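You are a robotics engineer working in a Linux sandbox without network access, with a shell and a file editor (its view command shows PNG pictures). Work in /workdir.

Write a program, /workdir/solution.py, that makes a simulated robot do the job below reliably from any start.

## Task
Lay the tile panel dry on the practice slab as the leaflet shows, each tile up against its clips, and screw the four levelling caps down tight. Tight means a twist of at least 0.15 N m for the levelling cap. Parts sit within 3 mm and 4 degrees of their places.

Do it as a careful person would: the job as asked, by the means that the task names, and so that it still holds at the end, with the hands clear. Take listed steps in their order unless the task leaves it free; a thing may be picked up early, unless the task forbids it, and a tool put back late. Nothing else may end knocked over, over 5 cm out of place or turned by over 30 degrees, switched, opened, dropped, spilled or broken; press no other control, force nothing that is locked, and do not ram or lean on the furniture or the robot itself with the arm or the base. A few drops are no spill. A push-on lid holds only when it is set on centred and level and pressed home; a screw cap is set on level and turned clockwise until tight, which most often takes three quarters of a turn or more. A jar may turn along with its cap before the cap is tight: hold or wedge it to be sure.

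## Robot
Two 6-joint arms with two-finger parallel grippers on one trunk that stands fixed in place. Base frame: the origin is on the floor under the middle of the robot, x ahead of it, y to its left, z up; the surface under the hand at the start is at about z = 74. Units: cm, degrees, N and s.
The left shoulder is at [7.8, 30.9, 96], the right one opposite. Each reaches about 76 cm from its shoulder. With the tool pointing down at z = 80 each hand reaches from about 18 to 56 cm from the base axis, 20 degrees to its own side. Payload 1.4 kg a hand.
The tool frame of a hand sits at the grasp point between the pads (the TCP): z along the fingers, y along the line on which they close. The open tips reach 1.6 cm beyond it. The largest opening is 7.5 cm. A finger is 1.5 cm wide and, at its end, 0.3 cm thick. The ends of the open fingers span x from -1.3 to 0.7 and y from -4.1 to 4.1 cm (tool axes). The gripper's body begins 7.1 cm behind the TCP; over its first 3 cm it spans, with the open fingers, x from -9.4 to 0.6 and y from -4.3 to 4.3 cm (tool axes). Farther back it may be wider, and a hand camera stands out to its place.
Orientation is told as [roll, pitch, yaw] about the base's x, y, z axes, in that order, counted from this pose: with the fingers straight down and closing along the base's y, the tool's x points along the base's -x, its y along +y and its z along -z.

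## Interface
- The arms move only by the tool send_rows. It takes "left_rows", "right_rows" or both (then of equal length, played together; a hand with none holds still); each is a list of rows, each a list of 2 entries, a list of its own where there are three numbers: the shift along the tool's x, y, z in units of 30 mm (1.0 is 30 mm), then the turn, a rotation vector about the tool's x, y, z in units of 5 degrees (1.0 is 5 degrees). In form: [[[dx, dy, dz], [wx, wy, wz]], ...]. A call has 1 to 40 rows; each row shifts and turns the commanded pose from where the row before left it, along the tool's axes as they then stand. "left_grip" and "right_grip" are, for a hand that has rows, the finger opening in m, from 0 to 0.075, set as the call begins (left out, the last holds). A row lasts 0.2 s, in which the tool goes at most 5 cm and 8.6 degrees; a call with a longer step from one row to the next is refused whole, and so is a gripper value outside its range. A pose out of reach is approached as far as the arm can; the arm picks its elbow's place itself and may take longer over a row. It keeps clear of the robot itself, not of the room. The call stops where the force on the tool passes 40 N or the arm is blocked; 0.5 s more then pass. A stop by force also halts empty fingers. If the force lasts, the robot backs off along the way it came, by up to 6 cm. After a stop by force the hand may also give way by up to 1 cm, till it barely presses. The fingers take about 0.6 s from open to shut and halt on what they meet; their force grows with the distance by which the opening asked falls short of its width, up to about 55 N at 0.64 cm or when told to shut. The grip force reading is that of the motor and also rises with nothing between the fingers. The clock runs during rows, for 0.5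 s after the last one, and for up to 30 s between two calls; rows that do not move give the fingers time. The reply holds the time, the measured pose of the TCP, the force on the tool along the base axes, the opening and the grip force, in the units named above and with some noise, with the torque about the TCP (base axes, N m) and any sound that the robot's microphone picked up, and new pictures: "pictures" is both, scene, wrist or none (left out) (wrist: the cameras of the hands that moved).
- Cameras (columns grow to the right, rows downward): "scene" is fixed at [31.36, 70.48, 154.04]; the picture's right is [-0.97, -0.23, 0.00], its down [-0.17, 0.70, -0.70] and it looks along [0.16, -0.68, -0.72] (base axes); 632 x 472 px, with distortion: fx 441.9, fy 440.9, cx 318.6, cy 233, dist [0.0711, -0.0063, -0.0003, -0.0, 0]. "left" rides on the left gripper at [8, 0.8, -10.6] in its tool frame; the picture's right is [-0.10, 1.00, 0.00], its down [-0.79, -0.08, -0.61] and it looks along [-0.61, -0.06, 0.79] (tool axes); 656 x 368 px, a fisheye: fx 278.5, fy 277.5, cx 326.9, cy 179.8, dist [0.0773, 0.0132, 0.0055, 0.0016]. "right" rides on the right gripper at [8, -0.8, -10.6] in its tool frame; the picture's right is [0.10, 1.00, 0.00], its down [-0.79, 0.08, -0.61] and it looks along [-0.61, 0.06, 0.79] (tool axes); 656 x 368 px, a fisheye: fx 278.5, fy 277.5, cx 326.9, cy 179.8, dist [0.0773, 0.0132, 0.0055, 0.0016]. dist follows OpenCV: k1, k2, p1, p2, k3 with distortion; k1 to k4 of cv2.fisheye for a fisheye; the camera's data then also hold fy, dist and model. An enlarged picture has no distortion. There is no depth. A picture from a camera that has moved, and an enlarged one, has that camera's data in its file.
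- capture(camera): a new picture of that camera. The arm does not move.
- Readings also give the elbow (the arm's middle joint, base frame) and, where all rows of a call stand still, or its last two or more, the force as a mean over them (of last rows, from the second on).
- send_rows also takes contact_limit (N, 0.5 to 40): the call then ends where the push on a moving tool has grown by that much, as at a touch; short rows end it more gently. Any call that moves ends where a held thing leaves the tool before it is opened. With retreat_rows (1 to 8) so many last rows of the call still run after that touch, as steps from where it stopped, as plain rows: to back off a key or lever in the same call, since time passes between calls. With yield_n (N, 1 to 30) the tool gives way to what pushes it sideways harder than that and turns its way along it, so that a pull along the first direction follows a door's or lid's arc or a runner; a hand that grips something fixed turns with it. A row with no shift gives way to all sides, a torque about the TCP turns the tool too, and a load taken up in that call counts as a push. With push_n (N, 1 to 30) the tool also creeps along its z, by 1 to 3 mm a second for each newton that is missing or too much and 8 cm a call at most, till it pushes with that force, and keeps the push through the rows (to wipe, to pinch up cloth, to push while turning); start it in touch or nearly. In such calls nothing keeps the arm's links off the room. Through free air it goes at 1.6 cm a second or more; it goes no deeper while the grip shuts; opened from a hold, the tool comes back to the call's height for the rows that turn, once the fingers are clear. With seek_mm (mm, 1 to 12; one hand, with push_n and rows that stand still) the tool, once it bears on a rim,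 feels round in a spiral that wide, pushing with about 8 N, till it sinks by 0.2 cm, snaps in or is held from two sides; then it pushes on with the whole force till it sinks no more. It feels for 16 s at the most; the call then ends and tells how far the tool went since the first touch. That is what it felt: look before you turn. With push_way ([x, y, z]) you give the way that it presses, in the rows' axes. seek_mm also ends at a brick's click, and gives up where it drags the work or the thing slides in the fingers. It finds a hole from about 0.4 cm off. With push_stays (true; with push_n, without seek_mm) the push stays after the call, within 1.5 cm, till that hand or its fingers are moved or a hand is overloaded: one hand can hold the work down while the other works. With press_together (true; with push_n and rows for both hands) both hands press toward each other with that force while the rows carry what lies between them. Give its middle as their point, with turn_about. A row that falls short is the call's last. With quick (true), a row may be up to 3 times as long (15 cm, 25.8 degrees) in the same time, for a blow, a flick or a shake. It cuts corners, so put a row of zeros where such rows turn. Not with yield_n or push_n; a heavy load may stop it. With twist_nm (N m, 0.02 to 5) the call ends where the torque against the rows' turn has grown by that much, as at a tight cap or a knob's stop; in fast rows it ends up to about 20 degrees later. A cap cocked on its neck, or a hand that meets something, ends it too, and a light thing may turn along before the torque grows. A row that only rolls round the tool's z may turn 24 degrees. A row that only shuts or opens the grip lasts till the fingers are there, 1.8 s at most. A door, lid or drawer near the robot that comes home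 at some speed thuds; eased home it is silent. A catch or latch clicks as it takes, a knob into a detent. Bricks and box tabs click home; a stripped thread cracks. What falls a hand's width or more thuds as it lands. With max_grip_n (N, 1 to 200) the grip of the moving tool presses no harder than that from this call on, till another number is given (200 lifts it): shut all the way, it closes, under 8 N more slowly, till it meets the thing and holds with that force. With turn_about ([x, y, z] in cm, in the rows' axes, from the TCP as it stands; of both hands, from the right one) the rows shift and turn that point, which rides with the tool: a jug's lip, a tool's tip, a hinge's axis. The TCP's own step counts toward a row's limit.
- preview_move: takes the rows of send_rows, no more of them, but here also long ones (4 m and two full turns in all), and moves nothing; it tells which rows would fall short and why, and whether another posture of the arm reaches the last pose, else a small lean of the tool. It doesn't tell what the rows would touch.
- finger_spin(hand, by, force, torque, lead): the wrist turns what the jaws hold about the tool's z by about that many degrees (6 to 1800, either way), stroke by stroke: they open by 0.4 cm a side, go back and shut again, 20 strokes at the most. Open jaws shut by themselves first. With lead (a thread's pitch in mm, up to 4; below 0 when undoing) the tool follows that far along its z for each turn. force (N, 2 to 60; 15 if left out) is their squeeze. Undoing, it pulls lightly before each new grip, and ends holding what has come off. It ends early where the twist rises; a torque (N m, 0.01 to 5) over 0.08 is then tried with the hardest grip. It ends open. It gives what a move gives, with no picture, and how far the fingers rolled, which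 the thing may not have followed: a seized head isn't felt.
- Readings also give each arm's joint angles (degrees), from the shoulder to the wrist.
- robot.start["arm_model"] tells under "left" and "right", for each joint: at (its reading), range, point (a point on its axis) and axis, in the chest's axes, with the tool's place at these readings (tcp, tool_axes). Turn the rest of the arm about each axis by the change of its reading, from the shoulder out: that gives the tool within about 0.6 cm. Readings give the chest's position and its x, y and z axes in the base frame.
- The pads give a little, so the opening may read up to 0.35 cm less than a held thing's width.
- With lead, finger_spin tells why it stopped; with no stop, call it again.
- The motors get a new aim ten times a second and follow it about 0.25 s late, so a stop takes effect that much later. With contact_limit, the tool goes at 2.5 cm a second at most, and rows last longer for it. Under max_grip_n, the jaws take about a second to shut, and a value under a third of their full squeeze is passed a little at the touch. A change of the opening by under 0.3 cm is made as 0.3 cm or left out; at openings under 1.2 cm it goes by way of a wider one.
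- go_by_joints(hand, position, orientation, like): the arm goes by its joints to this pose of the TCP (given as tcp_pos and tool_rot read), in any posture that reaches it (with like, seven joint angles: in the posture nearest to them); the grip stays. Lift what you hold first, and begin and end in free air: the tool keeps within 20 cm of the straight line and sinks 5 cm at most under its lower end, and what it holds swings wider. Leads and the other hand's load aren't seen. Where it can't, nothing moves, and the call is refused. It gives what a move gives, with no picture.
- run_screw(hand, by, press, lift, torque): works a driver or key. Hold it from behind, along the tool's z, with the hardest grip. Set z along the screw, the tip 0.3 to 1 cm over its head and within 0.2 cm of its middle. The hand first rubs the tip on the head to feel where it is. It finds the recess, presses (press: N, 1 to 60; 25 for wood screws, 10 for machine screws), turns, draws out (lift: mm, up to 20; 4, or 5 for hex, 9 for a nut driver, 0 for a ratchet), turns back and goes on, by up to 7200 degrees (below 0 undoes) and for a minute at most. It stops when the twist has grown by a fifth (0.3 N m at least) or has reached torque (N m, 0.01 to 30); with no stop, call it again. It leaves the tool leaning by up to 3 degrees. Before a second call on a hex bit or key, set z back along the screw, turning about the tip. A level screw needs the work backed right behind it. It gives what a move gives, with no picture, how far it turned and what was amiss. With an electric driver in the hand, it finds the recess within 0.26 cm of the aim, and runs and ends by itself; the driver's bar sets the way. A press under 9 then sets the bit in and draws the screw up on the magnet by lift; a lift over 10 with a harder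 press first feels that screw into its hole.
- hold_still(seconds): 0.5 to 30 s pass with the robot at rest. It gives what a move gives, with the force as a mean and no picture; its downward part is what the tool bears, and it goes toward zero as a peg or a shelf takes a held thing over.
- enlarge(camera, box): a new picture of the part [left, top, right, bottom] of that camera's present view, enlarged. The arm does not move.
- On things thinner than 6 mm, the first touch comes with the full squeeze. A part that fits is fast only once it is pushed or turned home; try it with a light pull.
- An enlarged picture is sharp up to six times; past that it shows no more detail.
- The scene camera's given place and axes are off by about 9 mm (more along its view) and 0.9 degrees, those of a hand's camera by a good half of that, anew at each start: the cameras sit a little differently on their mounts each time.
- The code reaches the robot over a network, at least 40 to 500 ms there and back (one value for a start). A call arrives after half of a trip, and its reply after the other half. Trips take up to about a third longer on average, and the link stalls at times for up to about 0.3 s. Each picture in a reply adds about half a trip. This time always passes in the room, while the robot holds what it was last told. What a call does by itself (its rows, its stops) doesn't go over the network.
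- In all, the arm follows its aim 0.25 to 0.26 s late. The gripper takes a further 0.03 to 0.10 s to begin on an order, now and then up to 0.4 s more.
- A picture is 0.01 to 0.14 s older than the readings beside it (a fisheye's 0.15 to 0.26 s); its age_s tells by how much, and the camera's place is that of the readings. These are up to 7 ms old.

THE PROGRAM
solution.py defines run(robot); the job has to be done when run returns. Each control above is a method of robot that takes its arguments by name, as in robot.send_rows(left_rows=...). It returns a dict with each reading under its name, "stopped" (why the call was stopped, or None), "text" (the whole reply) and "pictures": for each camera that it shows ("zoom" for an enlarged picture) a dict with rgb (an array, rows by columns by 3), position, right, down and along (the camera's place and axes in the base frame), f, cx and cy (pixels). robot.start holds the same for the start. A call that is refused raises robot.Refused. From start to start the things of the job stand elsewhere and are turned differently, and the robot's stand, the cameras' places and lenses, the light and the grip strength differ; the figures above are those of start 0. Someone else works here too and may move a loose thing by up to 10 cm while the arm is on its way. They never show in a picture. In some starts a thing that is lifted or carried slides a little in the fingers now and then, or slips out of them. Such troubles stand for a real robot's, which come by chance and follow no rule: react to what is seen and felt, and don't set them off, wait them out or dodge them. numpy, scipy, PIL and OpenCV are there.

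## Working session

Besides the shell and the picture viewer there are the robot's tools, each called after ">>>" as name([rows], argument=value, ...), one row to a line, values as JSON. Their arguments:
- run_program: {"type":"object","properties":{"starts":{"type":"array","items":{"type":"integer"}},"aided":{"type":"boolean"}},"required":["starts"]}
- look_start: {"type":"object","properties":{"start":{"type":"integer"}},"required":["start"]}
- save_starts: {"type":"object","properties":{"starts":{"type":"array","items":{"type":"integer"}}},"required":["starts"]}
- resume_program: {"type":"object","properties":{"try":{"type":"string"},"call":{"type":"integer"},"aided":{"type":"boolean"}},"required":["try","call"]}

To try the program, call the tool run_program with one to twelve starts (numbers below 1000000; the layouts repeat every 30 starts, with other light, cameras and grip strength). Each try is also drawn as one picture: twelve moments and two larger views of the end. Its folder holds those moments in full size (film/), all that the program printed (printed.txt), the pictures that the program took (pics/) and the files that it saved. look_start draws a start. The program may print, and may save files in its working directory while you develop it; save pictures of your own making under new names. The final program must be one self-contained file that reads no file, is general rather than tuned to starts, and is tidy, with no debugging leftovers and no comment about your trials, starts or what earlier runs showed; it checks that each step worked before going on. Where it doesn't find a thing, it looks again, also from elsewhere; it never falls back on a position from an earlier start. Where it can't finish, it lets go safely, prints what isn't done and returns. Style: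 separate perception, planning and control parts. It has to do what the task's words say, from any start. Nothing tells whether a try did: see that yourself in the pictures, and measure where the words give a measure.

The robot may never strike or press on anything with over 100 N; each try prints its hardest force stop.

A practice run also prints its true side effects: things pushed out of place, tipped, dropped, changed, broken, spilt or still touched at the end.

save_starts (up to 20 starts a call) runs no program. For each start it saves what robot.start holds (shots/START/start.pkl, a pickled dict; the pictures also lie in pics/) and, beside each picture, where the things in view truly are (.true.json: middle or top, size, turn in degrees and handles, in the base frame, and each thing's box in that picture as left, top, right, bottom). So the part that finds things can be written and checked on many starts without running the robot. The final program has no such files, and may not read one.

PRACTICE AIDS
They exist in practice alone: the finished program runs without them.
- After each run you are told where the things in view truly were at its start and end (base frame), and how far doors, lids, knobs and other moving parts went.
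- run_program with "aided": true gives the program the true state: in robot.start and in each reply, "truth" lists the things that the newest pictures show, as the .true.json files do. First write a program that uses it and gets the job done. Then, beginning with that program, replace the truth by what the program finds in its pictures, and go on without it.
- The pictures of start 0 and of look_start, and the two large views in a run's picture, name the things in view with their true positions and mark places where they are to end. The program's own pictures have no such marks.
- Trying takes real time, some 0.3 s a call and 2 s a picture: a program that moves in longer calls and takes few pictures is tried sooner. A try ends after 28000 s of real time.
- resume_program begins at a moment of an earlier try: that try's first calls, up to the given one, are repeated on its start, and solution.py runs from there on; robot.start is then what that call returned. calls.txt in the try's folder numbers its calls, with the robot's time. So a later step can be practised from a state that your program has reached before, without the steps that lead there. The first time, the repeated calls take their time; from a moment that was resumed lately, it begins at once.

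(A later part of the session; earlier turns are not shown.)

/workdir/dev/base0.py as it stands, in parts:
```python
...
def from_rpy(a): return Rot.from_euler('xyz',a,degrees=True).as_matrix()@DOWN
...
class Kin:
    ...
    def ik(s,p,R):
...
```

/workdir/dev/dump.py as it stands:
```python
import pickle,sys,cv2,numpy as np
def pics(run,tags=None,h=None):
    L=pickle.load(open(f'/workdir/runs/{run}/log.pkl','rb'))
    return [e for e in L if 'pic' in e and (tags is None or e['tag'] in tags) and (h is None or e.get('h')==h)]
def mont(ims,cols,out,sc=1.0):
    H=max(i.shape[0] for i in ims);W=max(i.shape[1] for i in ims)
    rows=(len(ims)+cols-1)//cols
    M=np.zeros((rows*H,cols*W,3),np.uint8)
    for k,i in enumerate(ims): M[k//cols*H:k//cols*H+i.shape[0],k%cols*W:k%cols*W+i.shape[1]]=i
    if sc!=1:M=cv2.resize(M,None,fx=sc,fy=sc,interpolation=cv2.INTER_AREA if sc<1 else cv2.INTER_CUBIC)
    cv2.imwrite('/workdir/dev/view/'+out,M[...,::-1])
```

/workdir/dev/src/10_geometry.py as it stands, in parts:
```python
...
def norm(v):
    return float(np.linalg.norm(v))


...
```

View /workdir/dev/view/a.png

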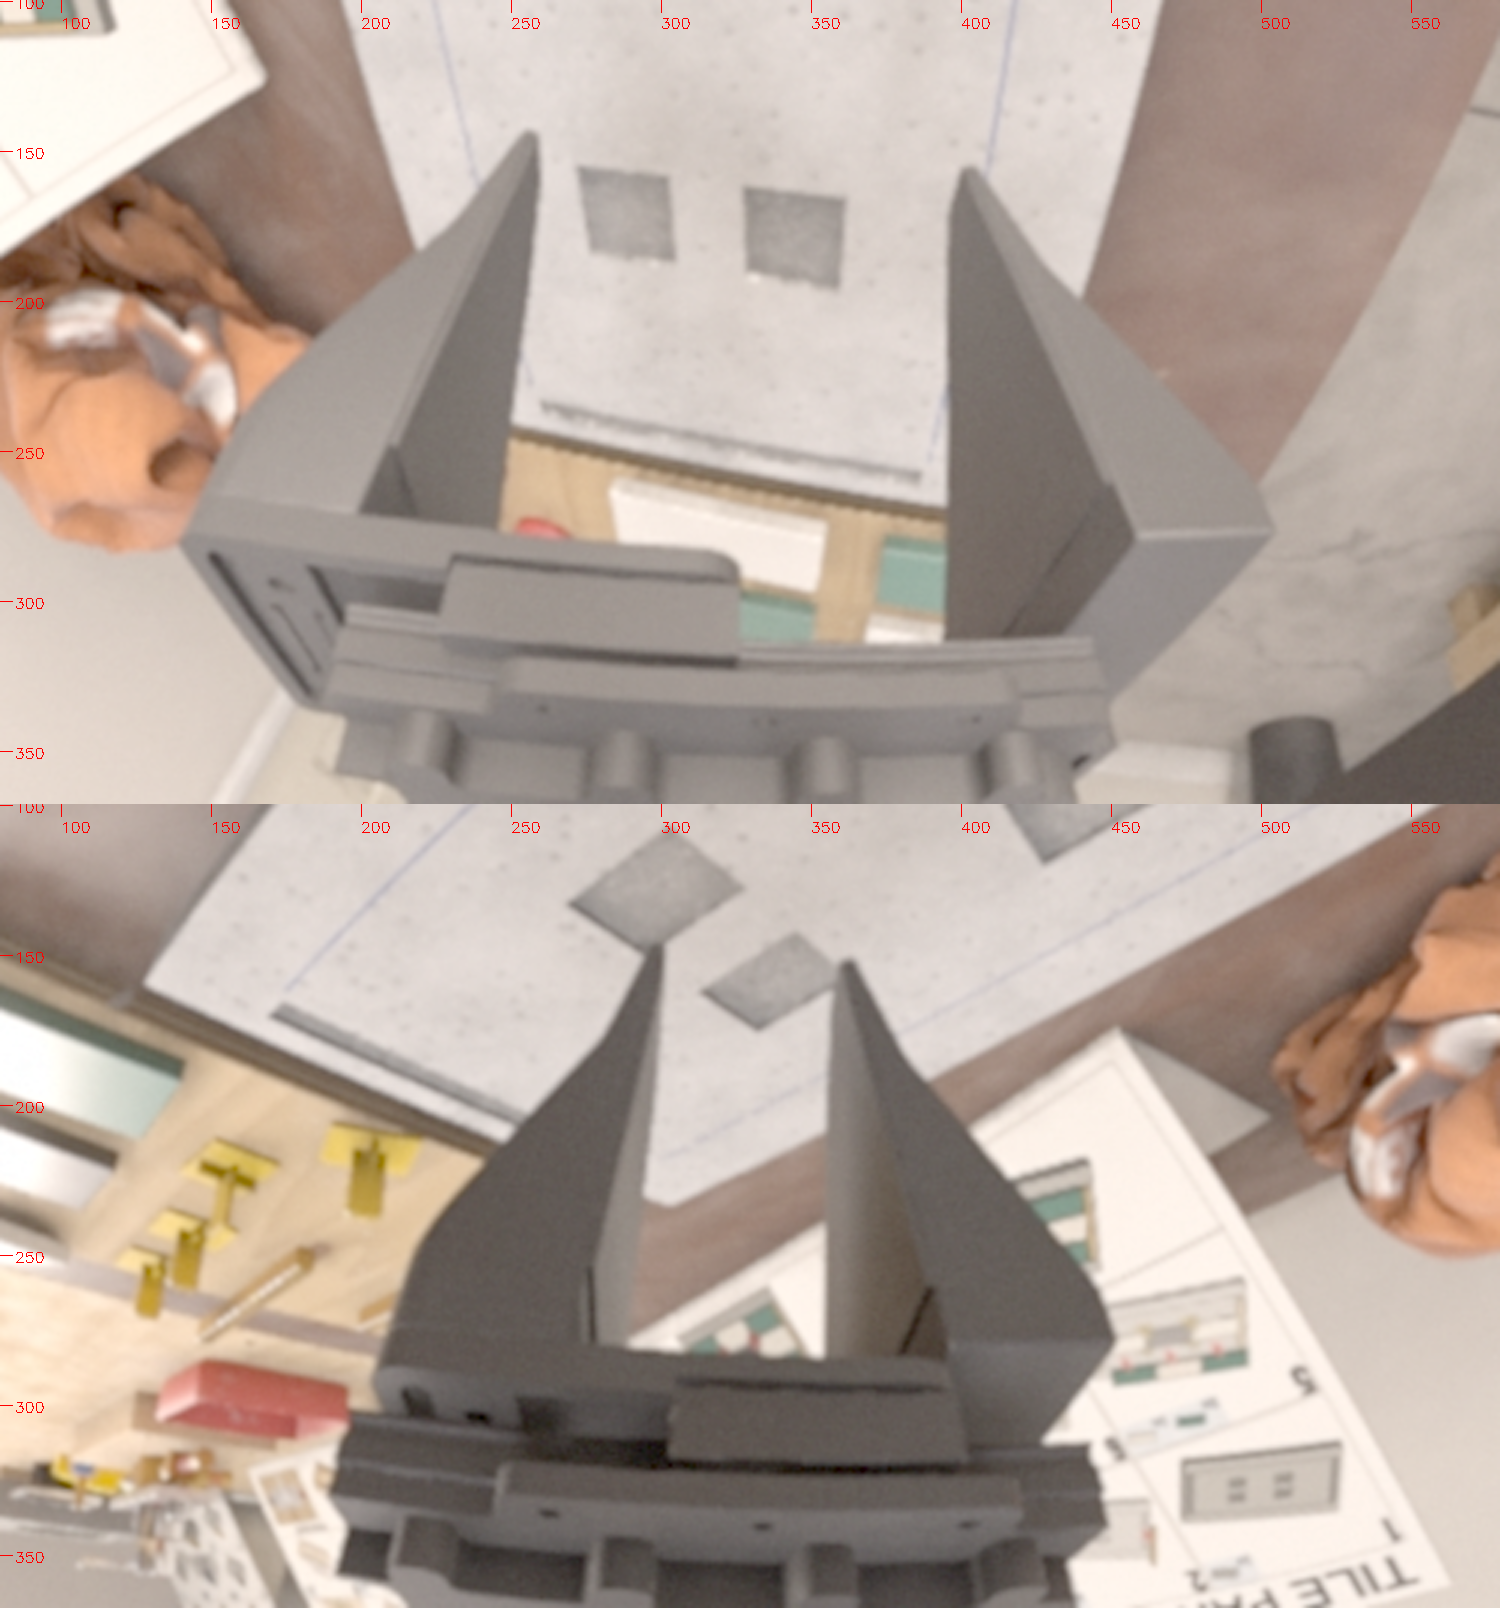

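```bash
cd /workdir/dev; cat t_cal2.py; python3 - <<'E'
import pickle,numpy as np
s=pickle.load(open('/workdir/shots/0/start.pkl','rb'))
print(s.keys());print(s['arm_model'])
L=pickle.load(open('/workdir/runs/007_start0/log.pkl','rb'))
print(L[0]['start']['truth'][:2]); print(L[1]['r'].keys())
E
```

```text
exec(open('dev/eng0.py').read())
exec(open('dev/base0.py').read())
from scipy.optimize import least_squares
D=pickle.load(open('dev/cal.pkl','rb'))
SL={2:(55,-6),4:(50,-1),11:(45,4),15:(55,4)}
def frames(k,q):
    R=np.eye(3);t=k.base.copy();out=[]
    for j in range(6):
        out.append((R@k.P[j]+t,R@k.A[j]));r=rv(k.A[j]*q[j]);t=t+R@(k.P[j]-r@k.P[j]);R=R@r
    return out,R@k.t+t,R@k.R
def torques(k,q):
    F,p,R=frames(k,q)
    ms=[(1,1.5,(F[1][0]+F[2][0])/2),(2,1.0,(F[2][0]+F[3][0])/2),(3,0.45,(F[3][0]+F[4][0])/2),(4,.4,F[4][0]),(5,0.8,p-R@[4.4,0,10])]
    return np.array([sum(F[j][1]@np.cross(c-F[j][0],[0,0,-9.81*m])/100 for i,m,c in ms if i>=j) for j in range(6)])

for s in SL:
  L=pickle.load(open(f'runs/005_start{s}/log.pkl','rb'));A={}
  for h in('left','right'):
    k=Kin(h);d=[e for e in D if e['s']==s and e['h']==h]
    cmds=[];last=None
    for e in L:
        if 'cp' in e and e['h']==h:last=e
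        if e.get('tag') in('cal','back') and e['h']==h: cmds.append(k.ik(last['cp'],last['cR'])[0])
    Q=np.array([k.ik(e['p'],e['R'])[0] for e in d]);dq=np.array(cmds)-Q
    tau=np.array([torques(k,q) for q in Q]);Mt=[inverse(pose(*k.fk(Q[i])))@d[i]['read'] for i in range(len(d))]
    A[h]=(k,d,Q,dq,tau,Mt)
  W=np.array([.03,.03,.03,.08,.08,.08])
  def res(X):
    o=[];S=flat_pose((SL[s][0]+X[48],SL[s][1]+X[49],76+X[50]),X[51])
    for x,(k,d,Q,dq,tau,Mt) in zip((X[:24],X[24:48]),A.values()):
        for i,e in enumerate(d):
            q=Q[i]+x[:6]+tau[i]*x[12:18]+np.tanh(dq[i]/0.3)*x[18:24]
            Cm=pose(*k.fk(q))@moved(Mt[i],x[6:12]);Ct=S@inverse(e['T'])
            o.append(twist_between(Cm@pose((0,0,15)),Ct@pose((0,0,15)))/W)
    return np.r_[np.ravel(o),X/sig]
  for name,sig in dict(nosag=[2]*6+[.4]*3+[.5]*3+[1e-4]*6+[.3]*6,all=[2]*6+[.4]*3+[.5]*3+[.3]*6+[.3]*6).items():
    sig=np.array(sig*2+[3,3,.3,5]);r=least_squares(res,np.zeros(52),x_scale=sig)
    e=r.fun[:-52].reshape(2,-1,6)*W
    print(s,name,'rms',e[0].std(0),e[1].std(0),'slab',r.x[48:])
  for x in (r.x[:24],r.x[24:48]):print('     off',x[:6].round(1),'cam',x[6:12],'sag',x[12:18],'back',x[18:24])
dict_keys(['stopped', 'text', 'time', 'left_tcp_pos', 'left_tool_rot', 'left_contact_force', 'left_moment', 'left_grip_width', 'left_grasp_force', 'left_joint angles', 'left_elbow', 'right_tcp_pos', 'right_tool_rot', 'right_contact_force', 'right_moment', 'right_grip_width', 'right_grasp_force', 'right_joint angles', 'right_elbow', 'chest position', 'chest axes', 'pictures', 'arm_model'])
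{'left': {'at': [-28.04, 6.58, 0.0, 102.89, 71.83, 90.68, -27.18], 'range': [[-148.0, 173.0], [-88.0, 118.0], [0.0, 0.0], [2.0, 175.0], [-88.0, 88.0], [2.0, 178.0], [-118.0, 118.0]], 'point': [[6.0, 30.0, -4.09], [7.77, 30.94, 0.0], [7.77, 30.94, 0.0], [10.44, 32.36, 26.23], [32.59, 44.16, 23.72], [35.93, 45.94, 16.23], [32.35, 44.08, 12.79]], 'axis': [[0.0, 0.0, -1.0], [-0.4701, 0.8826, 0.0], [0.0, 0.0, 0.0], [-0.4701, 0.8826, 0.0], [-0.4701, 0.8826, 0.0], [0.8824, 0.47, -0.0227], [0.0256, 0.0002, 0.9997]], 'slides': [False, False, False, False, False, False, False], 'tcp': [27.62, 44.02, -0.19], 'tool_axes': [[-0.9996, -0.015, 0.0256], [-0.015, 0.9999, 0.0002], [-0.0256, -0.0002, -0.9997]]}, 'right': {'at': [13.64, 10.07, 0.0, 98.01, 71.88, 89.13, 13.29], 'range': [[-148.0, 173.0], [-88.0, 118.0], [0.0, 0.0], [2.0, 175.0], [-88.0, 88.0], [2.0, 178.0], [-118.0, 118.0]], 'point': [[6.0, -30.0, -4.09], [7.94, -29.53, 0.0], [7.94, -29.53, 0.0], [12.43, -28.44, 25.99], [36.87, -22.51, 24.09], [40.72, -21.58, 16.7], [36.87, -22.45, 13.16]], 'axis': [[0.0, 0.0, 1.0], [-0.2358, 0.9718, 0.0], [0.0, 0.0, 0.0], [-0.2358, 0.9718, 0.0], [-0.2358, 0.9718, 0.0], [-0.9718, -0.2358, -0.0007], [-0.0029, 0.015, -0.9999]], 'slides': [False, False, False, False, False, False, False], 'tcp': [32.43, -22.28, 0.08], 'tool_axes': [[-1.0, -0.0061, 0.0028], [-0.006, 0.9999, 0.015], [-0.0029, 0.015, -0.9999]]}}
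[{'name': 'black brick tile', 'centre': [42.3, -33.3, 75.7], 'size': [10.0, 5.0, 1.0], 'yaw': -1.0, 'tilt': 0, 'foot_top_z': [75.2, 76.2]}, {'name': 'white brick tile', 'centre': [44.3, 30.4, 75.7], 'size': [10.0, 5.0, 1.0], 'yaw': -1.0, 'tilt': 0, 'foot_top_z': [75.2, 76.2]}]
dict_keys(['stopped', 'text', 'time', 'left_tcp_pos', 'left_tool_rot', 'left_contact_force', 'left_moment', 'left_grip_width', 'left_grasp_force', 'left_joint angles', 'left_elbow', 'right_tcp_pos', 'right_tool_rot', 'right_contact_force', 'right_moment', 'right_grip_width', 'right_grasp_force', 'right_joint angles', 'right_elbow', "right joints allow a turn about the tool's z of", 'chest position', 'chest axes', 'truth'])
```

```bash
cd /workdir/dev; cat exp/e3.py; python3 - <<'E'
import pickle,numpy as np
exec(open('base0.py').read())
L=pickle.load(open('/workdir/runs/006_start3/log.pkl','rb'))
print(len(L))
k=Kin('right')
n=0
for e in L:
    if 'r' in e:
        h=e['h'];k=Kin(h);r=e['r'];qc,_=k.ik(e['cp'],e['cR']);q,_=k.ik(np.array(r[h+'_tcp_pos']),from_rpy(r[h+'_tool_rot']))
        if n<45:print(h[0],e['tag'],qc,qc-q,r['time'])
        n+=1
E
```

```text
def jq(a):
    # least squares of joint readings and tcp reading
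    q=a.q.astype(float);p,R=a.k.fk(q);J=np.stack([np.r_[a.k.fk(q+d*.01)[0]-p,vr(a.k.fk(q+d*.01)[1]@R.T)]/.01 for d in np.eye(6)],1)
    W=np.array([1/.006]*3+[1/.03]*3);r=np.r_[a.p-p,vr(a.R@R.T)]*W;J=J*W[:,None]
    return q+np.linalg.solve(J.T@J+np.eye(6)/.03**2,J.T@r)
def goj(a,c,n=1,still=0,tag=''):
    rows=[];c0=a.c
    for i in range(n):
        p,R=a.k.fk(c0+(c-c0)*(i+1)/n);rows+=a.rows(p,R,4.9,8.5)
    rows+=[[[0,0,0],[0,0,0]]]*still
    r=a.take(a.robot.send_rows(**{a.h+'_rows':rows}));a.c=c.copy();a.m=jq(a)
    LOG.append(dict(tag=tag,c=c.copy(),m=a.m.copy(),F=a.F,M=a.M,n=n,t=a.t,p=a.p,stopped=r['stopped']))
def run(robot):
    a=Arm(robot,'right')
    a.go((45,-20,92),toolR(0,10))
    for P,R in (((50,-10,84),toolR(20,15)),((52,-8,84),toolR(-80,0))):
        a.go(P,R);a.c=a.k.ik(a.cp,a.cR)[0]
        S=np.array([1,1,-1,1,1,1.])
        for sg,step in ((1,.06),(-1,.15)):
            goj(a,a.c+sg*S*np.array([1.5,4,4,3,2.2,2.2]),n=4,tag='pre')
            for i in range(12): goj(a,a.c+sg*S*step,tag='step')
        c0=a.c.copy()
        for n in (1,1,1,4,4,4):
            goj(a,c0+S*np.array([1.5,4.6,4,3,2.2,2.2]),n=2,tag='back');goj(a,c0,n=n,tag='rep')
    a.go((40,-25,92),toolR(0,0))
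    r=robot.preview_move(right_rows=[[[0,0,0],[0,0,0]]]);print(r['text'])
    for dx in (10,12,13):
        r=robot.preview_move(right_rows=[[[-dx/3,0,0],[0,0,0]]]);print(a.k.ik(a.cp+[dx,0,0],a.cR)[1],r['text'][:400])
    r=a.take(robot.go_by_joints(hand='right',position=[40,-25,92],orientation=[0,0,0]));a.show('byjoints')
    r=a.take(robot.go_by_joints(hand='right',position=[40,-25,92],orientation=[0,0,0]));a.show('byjoints')
    a.go(a.cp,a.cR);a.show('zero')
    for x in (49,50,50.5,51,51.5):
        r=a.go((x,-30,90),toolR(0,0));a.show('far');print(r['stopped'],a.q)
    a.go((35,-8,92),toolR(90,0),grip=3);a.show()
    l=Arm(robot,'left')
    l.go((35,20,96),toolR(-60,20))
    l.go((29,1,98),toolR(-50,60),still=2)
    a.go((40,-12,92),toolR(30,0),grip=3);a.show()
    l.pic('side');l.pic('sidez',[200,40,460,300])
    save()
92
r  [13.86 30.27 78.89 61.12 92.38 13.66] [-0.39  1.4  -1.74 -0.5   0.37 -0.91] 2.1
r  [24.42 48.25 67.5  49.3  91.14  4.27] [ 0.14  1.03 -0.71 -1.16 -0.45 -0.85] 4.2
r  [ 20.67  59.73  46.95  73.32  90.   100.67] [-0.49  1.57 -1.07  1.64 -0.57  1.02] 55.6
r  [ 7.39 26.47 85.52 68.01 90.    7.39] [-0.43 -1.47  0.4   0.39  0.21 -1.43] 106.7
r  [ 7.39 26.47 85.52 68.01 90.    7.39] [-0.4  -1.37  0.32  0.36  0.1  -0.9 ] 112.0
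r  [-0.02 49.94 51.47 78.58 90.   -0.02] [ 0.06  1.53 -1.42  1.08 -0.01 -0.64] 113.9
r  [-0.02 53.8  44.44 81.76 90.   -0.02] [ 0.05  1.27 -0.82  0.64 -0.01 -0.55] 115.2
r  [-0.02 56.05 40.25 83.7  90.   -0.02] [ 0.03  1.45 -1.13  0.67 -0.01 -0.57] 116.5
r  [-0.02 58.69 35.25 86.06 90.   -0.02] [-0.01  2.18 -2.42  1.33 -0.01 -0.61] 117.8
r  [-0.02 62.09 28.69 89.22 90.   -0.02] [-0.1   2.47 -2.14  1.88 -0.02 -0.6 ] 119.1
r  [ 42.28  27.56  83.91  68.53  90.   -47.72] [ 0.11 -1.8   1.15 -0.72  0.74 -0.98] 122.8
l  [ 17.08   1.08 107.51  56.49  76.53 -41.15] [-0.29  0.7  -0.64 -1.45 -1.18 -1.2 ] 125.9
l  [ 52.37 -16.88 137.81  -0.9   92.05   1.19] [ 0.15 -0.24  0.61 -2.14  1.21  0.54] 128.7
r  [28.08 36.42 70.12 73.46 90.   -1.92] [-0.26  1.3  -1.1   0.69  0.34  0.94] 131.6
```

```bash
cd /workdir/dev; python3 - <<'E'
import pickle,numpy as np
exec(open('base0.py').read())
k=Kin('right')
for s in (3,15):
  L=pickle.load(open(f'/workdir/runs/006_start{s}/log.pkl','rb'))
  prev=None
  for e in L[:40] if s==3 else L[40:79]:
    if 'c' in e:
        print(e['tag'],e['n'],'lag',e['c']-e['m'],'dm',(e['m']-prev['m']) if prev else '', 'dp',e['p']-prev['p'] if prev else '')
        prev=e
E
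```

```text
pre 4 lag [ 0.54  1.63 -1.5   1.29  0.93  0.96] dm  dp 
step 1 lag [ 0.57  1.64 -1.52  1.29  0.79  0.95] dm [ 0.03  0.05 -0.05  0.06  0.2   0.07] dp [ 0.   -0.03 -0.02]
step 1 lag [ 0.59  1.6  -1.36  1.15  0.68  0.89] dm [ 0.04  0.09 -0.22  0.2   0.17  0.12] dp [0.01 0.   0.02]
step 1 lag [ 0.62  1.63 -1.36  1.17  0.7   0.94] dm [ 0.02  0.03 -0.05  0.03  0.04  0.01] dp [0.   0.01 0.  ]
step 1 lag [ 0.54  1.7  -1.43  1.22  0.73  0.83] dm [ 0.15 -0.    0.01  0.01  0.03  0.17] dp [-0.06  0.11  0.  ]
step 1 lag [ 0.58  1.76 -1.51  1.31  0.78  0.88] dm [ 0.01 -0.    0.02 -0.03  0.    0.01] dp [-0.01  0.01 -0.01]
step 1 lag [ 0.62  1.82 -1.57  1.37  0.8   0.93] dm [ 0.02  0.   -0.   -0.    0.05  0.01] dp [0.   0.01 0.  ]
step 1 lag [ 0.68  1.32 -0.83  0.64  0.88  0.89] dm [-0.    0.56 -0.79  0.8  -0.02  0.1 ] dp [-0.05 -0.01 -0.11]
step 1 lag [ 0.61  1.39 -0.91  0.68  0.93  0.83] dm [ 0.13 -0.01  0.02  0.02  0.01  0.12] dp [-0.07  0.1   0.  ]
step 1 lag [ 0.63  1.44 -0.97  0.75  0.98  0.93] dm [ 0.03  0.02 -0.01 -0.02  0.01 -0.04] dp [ 0.    0.02 -0.01]
step 1 lag [ 0.55  1.51 -1.03  0.79  0.97  0.76] dm [ 0.15 -0.01  0.01  0.02  0.07  0.22] dp [-0.06  0.11  0.01]
step 1 lag [ 0.52  1.54 -1.06  0.84  0.81  0.63] dm [ 0.08  0.03 -0.04  0.02  0.22  0.19] dp [0.   0.02 0.  ]
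step 1 lag [ 0.57  1.6  -1.11  0.9   0.87  0.69] dm [ 0.01  0.   -0.   -0.   -0.    0.  ] dp [0.   0.01 0.  ]
pre 4 lag [-0.51 -2.19  1.08 -1.27 -0.56 -0.82] dm [-0.42 -0.21  1.81 -0.82 -0.77 -0.69] dp [-0.41 -0.4  -0.63]
step 1 lag [-0.49 -2.34  1.21 -1.22 -0.4  -0.84] dm [-0.16  0.    0.02 -0.21 -0.31 -0.13] dp [ 0.09 -0.02 -0.01]
step 1 lag [-0.59 -1.97  0.45 -0.68 -0.55 -0.75] dm [-0.06 -0.52  0.9  -0.68  0.   -0.23] dp [-0.03 -0.09  0.03]
step 1 lag [-0.6  -2.05  0.5  -0.58 -0.68 -0.74] dm [-0.14 -0.07  0.1  -0.25 -0.02 -0.17] dp [ 0.11 -0.08  0.02]
step 1 lag [-0.54 -2.12  0.6  -0.69 -0.51 -0.73] dm [-0.21 -0.07  0.06 -0.05 -0.32 -0.15] dp [ 0.05 -0.08  0.03]
step 1 lag [-0.56 -2.17  0.81 -0.88 -0.46 -0.77] dm [-0.13 -0.1  -0.07  0.04 -0.2  -0.12] dp [ 0.06 -0.04  0.11]
step 1 lag [-0.6  -2.3   0.9  -0.99 -0.6  -0.81] dm [-0.11 -0.02  0.06 -0.03 -0.01 -0.1 ] dp [ 0.03 -0.09 -0.01]
step 1 lag [-0.65 -2.45  1.06 -1.14 -0.69 -0.81] dm [-0.1  -0.01 -0.01 -0.   -0.06 -0.15] dp [ 0.04 -0.07  0.01]
step 1 lag [-0.49 -1.93  0.35 -0.61 -0.51 -0.71] dm [-0.31 -0.67  0.86 -0.68 -0.33 -0.25] dp [ 0.06 -0.17  0.16]
step 1 lag [-0.62 -2.08  0.52 -0.76 -0.6  -0.75] dm [-0.02 -0.   -0.01 -0.   -0.06 -0.11] dp [0.01 0.   0.01]
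step 1 lag [-0.62 -2.25  0.7  -0.88 -0.7  -0.78] dm [-0.15  0.02 -0.03 -0.03 -0.05 -0.13] dp [ 0.08 -0.1   0.  ]
step 1 lag [-0.51 -2.15  0.52 -0.74 -0.58 -0.7 ] dm [-0.26 -0.25  0.33 -0.29 -0.27 -0.23] dp [ 0.06 -0.14  0.06]
step 1 lag [-0.54 -2.07  0.54 -0.51 -0.52 -0.69] dm [-0.12 -0.22  0.13 -0.38 -0.2  -0.16] dp [0.16 0.01 0.13]
back 2 lag [ 0.41  1.55 -0.72  1.3   0.76  0.7 ] dm [ 0.55  0.98 -2.74  1.19  0.92  0.81] dp [0.54 0.53 0.43]
rep 1 lag [-0.71 -2.83  1.47 -1.57 -0.84 -0.98] dm [-0.38 -0.22  1.81 -0.13 -0.61 -0.52] dp [-0.7  -0.52 -0.65]
back 2 lag [ 0.25  1.76 -1.51  1.42  0.54  0.47] dm [ 0.53  0.01 -1.02  0.01  0.82  0.75] dp [0.38 0.47 0.46]
rep 1 lag [-0.79 -2.52  1.21 -1.36 -0.92 -1.21] dm [-0.45 -0.31  1.27 -0.22 -0.73 -0.51] dp [-0.37 -0.4  -0.32]
back 2 lag [ 0.38  1.74 -1.14  1.3   0.63  0.54] dm [ 0.32  0.33 -1.64  0.35  0.64  0.44] dp [0.53 0.37 0.47]
rep 1 lag [-0.75 -2.77  1.87 -1.67 -0.92 -1.19] dm [-0.37 -0.09  0.99 -0.03 -0.65 -0.47] dp [-0.38 -0.34 -0.38]
back 2 lag [ 0.41  1.75 -0.98  1.15  0.66  0.8 ] dm [ 0.34  0.08 -1.15  0.18  0.62  0.21] dp [0.42 0.32 0.46]
rep 4 lag [-0.64 -2.46  1.15 -1.28 -0.74 -0.99] dm [-0.45 -0.38  1.87 -0.57 -0.8  -0.41] dp [-0.53 -0.43 -0.53]
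back 2 lag [ 0.25  1.55 -0.67  0.75  0.59  0.42] dm [ 0.61  0.59 -2.18  0.97  0.87  0.79] dp [0.42 0.54 0.49]
rep 4 lag [-0.6  -2.04  0.39 -0.75 -0.82 -1.06] dm [-0.65 -1.02  2.94 -1.5  -0.79 -0.71] dp [-0.47 -0.62 -0.48]
back 2 lag [ 0.36  2.1  -2.15  1.89  0.68  0.87] dm [ 0.54  0.46 -1.46  0.36  0.7   0.26] dp [0.35 0.46 0.29]
rep 4 lag [-0.52 -2.19  0.6  -0.85 -0.76 -1.07] dm [-0.63 -0.31  1.25 -0.27 -0.76 -0.25] dp [-0.29 -0.49 -0.32]
pre 4 lag [ 0.43  1.73 -1.65  1.01  0.97  0.68] dm  dp 
step 1 lag [ 0.47  1.77 -1.62  0.88  0.95  0.58] dm [ 0.02  0.03 -0.09  0.19  0.09  0.17] dp [-0.03 -0.02  0.01]
step 1 lag [ 0.52  1.83 -1.67  0.94  1.01  0.63] dm [ 0.01  0.   -0.   -0.   -0.    0.01] dp [0.   0.01 0.  ]
step 1 lag [ 0.46  1.82 -1.62  0.99  1.08  0.58] dm [ 0.12  0.06 -0.12  0.02 -0.01  0.11] dp [-0.01  0.11  0.  ]
step 1 lag [ 0.51  1.88 -1.68  1.08  1.13  0.64] dm [ 0.01  0.01  0.   -0.03  0.01  0.  ] dp [ 0.    0.01 -0.01]
step 1 lag [ 0.35  1.61 -1.45  0.85  0.66  0.58] dm [ 0.22  0.33 -0.29  0.29  0.53  0.12] dp [-0.08  0.   -0.19]
step 1 lag [ 0.4   1.63 -1.44  0.88  0.67  0.63] dm [ 0.02  0.03 -0.07  0.02  0.04  0.01] dp [0.01 0.01 0.  ]
step 1 lag [ 0.44  1.66 -1.45  0.95  0.73  0.63] dm [ 0.02  0.03 -0.05 -0.01  0.    0.06] dp [0.02 0.02 0.  ]
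step 1 lag [ 0.49  1.71 -1.51  1.01  0.79  0.68] dm [ 0.01  0.01  0.01 -0.   -0.    0.01] dp [-0.01  0.01 -0.01]
step 1 lag [ 0.41  1.78 -1.53  1.1   0.85  0.63] dm [ 0.13 -0.01 -0.05 -0.03 -0.    0.11] dp [-0.02  0.12  0.03]
step 1 lag [ 0.46  1.82 -1.59  1.18  0.91  0.69] dm [ 0.01  0.02 -0.   -0.02 -0.    0.01] dp [ 0.    0.01 -0.02]
step 1 lag [ 0.51  1.91 -1.73  1.24  0.94  0.34] dm [ 0.02 -0.03  0.08 -0.    0.04  0.41] dp [ 0.    0.   -0.01]
step 1 lag [ 0.55  1.95 -1.75  1.27  0.97  0.33] dm [ 0.01  0.03 -0.04  0.03  0.02  0.06] dp [ 0.01  0.   -0.01]
pre 4 lag [-0.53 -1.78 -0.48 -0.14 -0.69 -0.81] dm [-0.41 -0.27  2.73 -1.59 -0.54 -1.05] dp [-0.44 -0.38 -0.93]
step 1 lag [-0.67 -1.75 -0.4   0.15 -0.84 -0.8 ] dm [-0.02 -0.18  0.07 -0.43  0.01 -0.16] dp [0.18 0.06 0.12]
step 1 lag [-0.57 -1.86 -0.25  0.06 -0.69 -0.82] dm [-0.25 -0.04 -0.   -0.06 -0.3  -0.13] dp [ 0.09 -0.1   0.06]
step 1 lag [-0.63 -1.98 -0.11 -0.11 -0.74 -0.87] dm [-0.09 -0.03  0.01  0.02 -0.1  -0.1 ] dp [ 0.01 -0.05  0.03]
step 1 lag [-0.59 -2.12  0.05 -0.25 -0.6  -0.92] dm [-0.19 -0.01 -0.   -0.01 -0.29 -0.1 ] dp [ 0.04 -0.07  0.03]
step 1 lag [-0.65 -2.09  0.06 -0.25 -0.66 -0.97] dm [-0.09 -0.18  0.13 -0.15 -0.09 -0.1 ] dp [ 0.06 -0.03  0.1 ]
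step 1 lag [-0.71 -1.66 -0.28  0.02 -0.81 -1.12] dm [-0.09 -0.58  0.49 -0.42  0.    0.  ] dp [ 0.12 -0.04  0.27]
step 1 lag [-0.6  -1.83 -0.19  0.13 -0.6  -0.64] dm [-0.26  0.01  0.06 -0.27 -0.36 -0.63] dp [ 0.1  -0.09 -0.01]
step 1 lag [-0.65 -1.96 -0.08 -0.05 -0.7  -0.58] dm [-0.1  -0.02  0.04  0.04 -0.05 -0.21] dp [-0.02 -0.08  0.  ]
step 1 lag [-0.67 -2.08  0.09 -0.21 -0.69 -0.66] dm [-0.13 -0.03 -0.02  0.   -0.17 -0.07] dp [ 0.04 -0.05  0.05]
step 1 lag [-0.58 -2.24  0.22 -0.38 -0.58 -0.64] dm [-0.24  0.01  0.02  0.02 -0.25 -0.17] dp [ 0.03 -0.13  0.  ]
step 1 lag [-0.67 -1.71 -0.3   0.21 -0.74 -0.77] dm [-0.06 -0.68  0.67 -0.74  0.01 -0.02] dp [0.18 0.01 0.28]
step 1 lag [-0.48 -1.77 -0.33  0.29 -0.62 -0.8 ] dm [-0.34 -0.09  0.18 -0.23 -0.28 -0.12] dp [ 0.13 -0.19  0.02]
back 2 lag [ 0.6   2.24 -2.26  1.74  1.1   0.69] dm [ 0.41  0.59 -2.06  1.55  0.49  0.71] dp [0.08 0.26 0.37]
rep 1 lag [-0.51 -2.38  0.12 -0.65 -0.87 -1.01] dm [-0.39  0.01  1.62 -0.61 -0.24 -0.5 ] dp [-0.37 -0.42 -0.71]
back 2 lag [ 0.46  2.12 -2.06  1.67  0.9   0.47] dm [ 0.53  0.1  -1.82  0.68  0.43  0.72] dp [0.38 0.5  0.68]
rep 1 lag [-0.72 -2.27 -0.47 -0.36 -1.09 -1.22] dm [-0.32 -0.21  2.41 -0.97 -0.22 -0.51] dp [-0.54 -0.43 -0.87]
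back 2 lag [ 0.41  2.96 -3.57  2.43  0.78  0.7 ] dm [ 0.37 -0.63 -0.91  0.2   0.34  0.28] dp [0.36 0.37 0.91]
rep 1 lag [-0.62 -1.66 -1.17  0.26 -0.69 -0.91] dm [-0.47  0.02  1.6  -0.82 -0.73 -0.59] dp [-0.31 -0.32 -0.67]
back 2 lag [ 0.52  1.89 -1.61  1.66  1.02  0.8 ] dm [ 0.36  1.05 -3.56  1.59  0.48  0.49] dp [0.62 0.41 0.65]
rep 4 lag [-0.58 -1.54 -0.67  0.14 -0.8  -0.99] dm [-0.4  -1.17  3.06 -1.47 -0.38 -0.41] dp [-0.39 -0.4  -0.33]
back 2 lag [ 0.47  2.99 -3.58  2.36  0.84  0.58] dm [ 0.45  0.07 -1.09  0.78  0.56  0.63] dp [0.08 0.27 0.37]
rep 4 lag [-0.65 -1.69 -0.42  0.1  -0.8  -0.84] dm [-0.38  0.07  0.84 -0.74 -0.56 -0.78] dp [-0.05 -0.19 -0.39]
back 2 lag [ 0.46  2.74 -3.04  2.07  0.88  0.87] dm [ 0.39  0.17 -1.39  1.03  0.52  0.49] dp [0.09 0.23 0.43]
rep 4 lag [-0.62 -1.92 -0.54 -0.06 -0.79 -1.02] dm [-0.42  0.07  1.51 -0.87 -0.53 -0.32] dp [-0.24 -0.31 -0.68]
```

```bash
cd /workdir/dev; cat > tri.py <<'E'
import numpy as np,cv2
from scipy.optimize import least_squares
K=np.array([[278.5,0,326.9],[0,277.5,179.8],[0,0,1]]);D=np.array([0.0773,0.0132,0.0055,0.0016])
import pickle
exec(open('base0.py').read())
from dump import *
e=pics('007_start3',['cal'],'right')[1];p=e['pic'];print(p['f'],p['cx'],p['cy'],p['dist'])
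K=np.array([[p['f'],0,p['cx']],[0,p['fy'],p['cy']],[0,0,1]]);D=p['dist']
R=e['R'].T@np.c_[p['right'],p['down'],p['along']];c=e['R'].T@(p['position']-e['p']);print(R,c)
def ray(u):
    x=cv2.fisheye.undistortPoints(np.array([[u]],float),K,D)[0,0];v=R@np.r_[x,1];return v/np.linalg.norm(v)
for n,s,a,b in [('Rtip',1,(403,155.7),(362.7,151.7)),('Rknee',1,(428.3,187.3),(381.7,184.7)),('Rbo',1,(504,276.7),(451.3,278.7)),('Rbi',1,(459.3,279.3),(396,279.3)),('Ltip',-1,(257,143.7),(298.7,147)),('Lknee',-1,(231.7,174),(281.7,180.3)),('Lbo',-1,(140.3,280),(204.7,292))]:
    ra,rb=ray(a),ray(b);t=np.linalg.lstsq(np.c_[ra,-rb],np.array([0,s*2.245,0]),rcond=None)[0];P=c+ra*t[0];print(n,P,P[1]*s-3.75)
for u in [(396.7,171.7),(395.3,313.3),(450,262)]:
    r=ray(u);print(c+r*(3.75-c[1])/r[1])
for u in [(326,284),(326,315)]:
    r=ray(u);print(c+r*(0.6-c[0])/r[0])
E
python3 tri.py
```

```text
278.5 326.9 179.8 [0.08 0.01 0.01 0.  ]
[[ 0.1  -0.79 -0.61]
 [ 0.99  0.08  0.06]
 [ 0.   -0.61  0.79]] [  8.02  -0.79 -10.62]
Rtip [0.43 4.1  1.89] 0.347226227177579
Rknee [ 0.64  4.63 -1.02] 0.8773162958823608
Rbo [ 0.49  6.44 -5.82] 2.692452114180475
Rbi [ 0.72  4.34 -6.  ] 0.5928502094026653
Ltip [ 0.29 -3.79  2.06] 0.04098706427617138
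Lknee [ 0.56 -4.27 -1.09] 0.5171241737117338
Lbo [ 0.3  -5.99 -6.61] 2.244277078294184
[-0.19  3.75  1.2 ]
[-4.34  3.75 -4.74]
[ 1.4   3.75 -5.78]
[ 0.6  -0.09 -6.16]
[ 0.6  -0.08 -7.18]
```

```bash
cd /workdir/dev; python3 -c "
from dump import *
P=pics('005_start2',['sidez'])+pics('006_start3',['sidez'])
mont([(255*(e['pic']['rgb']/255.)**0.55).astype(np.uint8) for e in P],3,'a.png',0.95)
"
```

```text
(no output)
```

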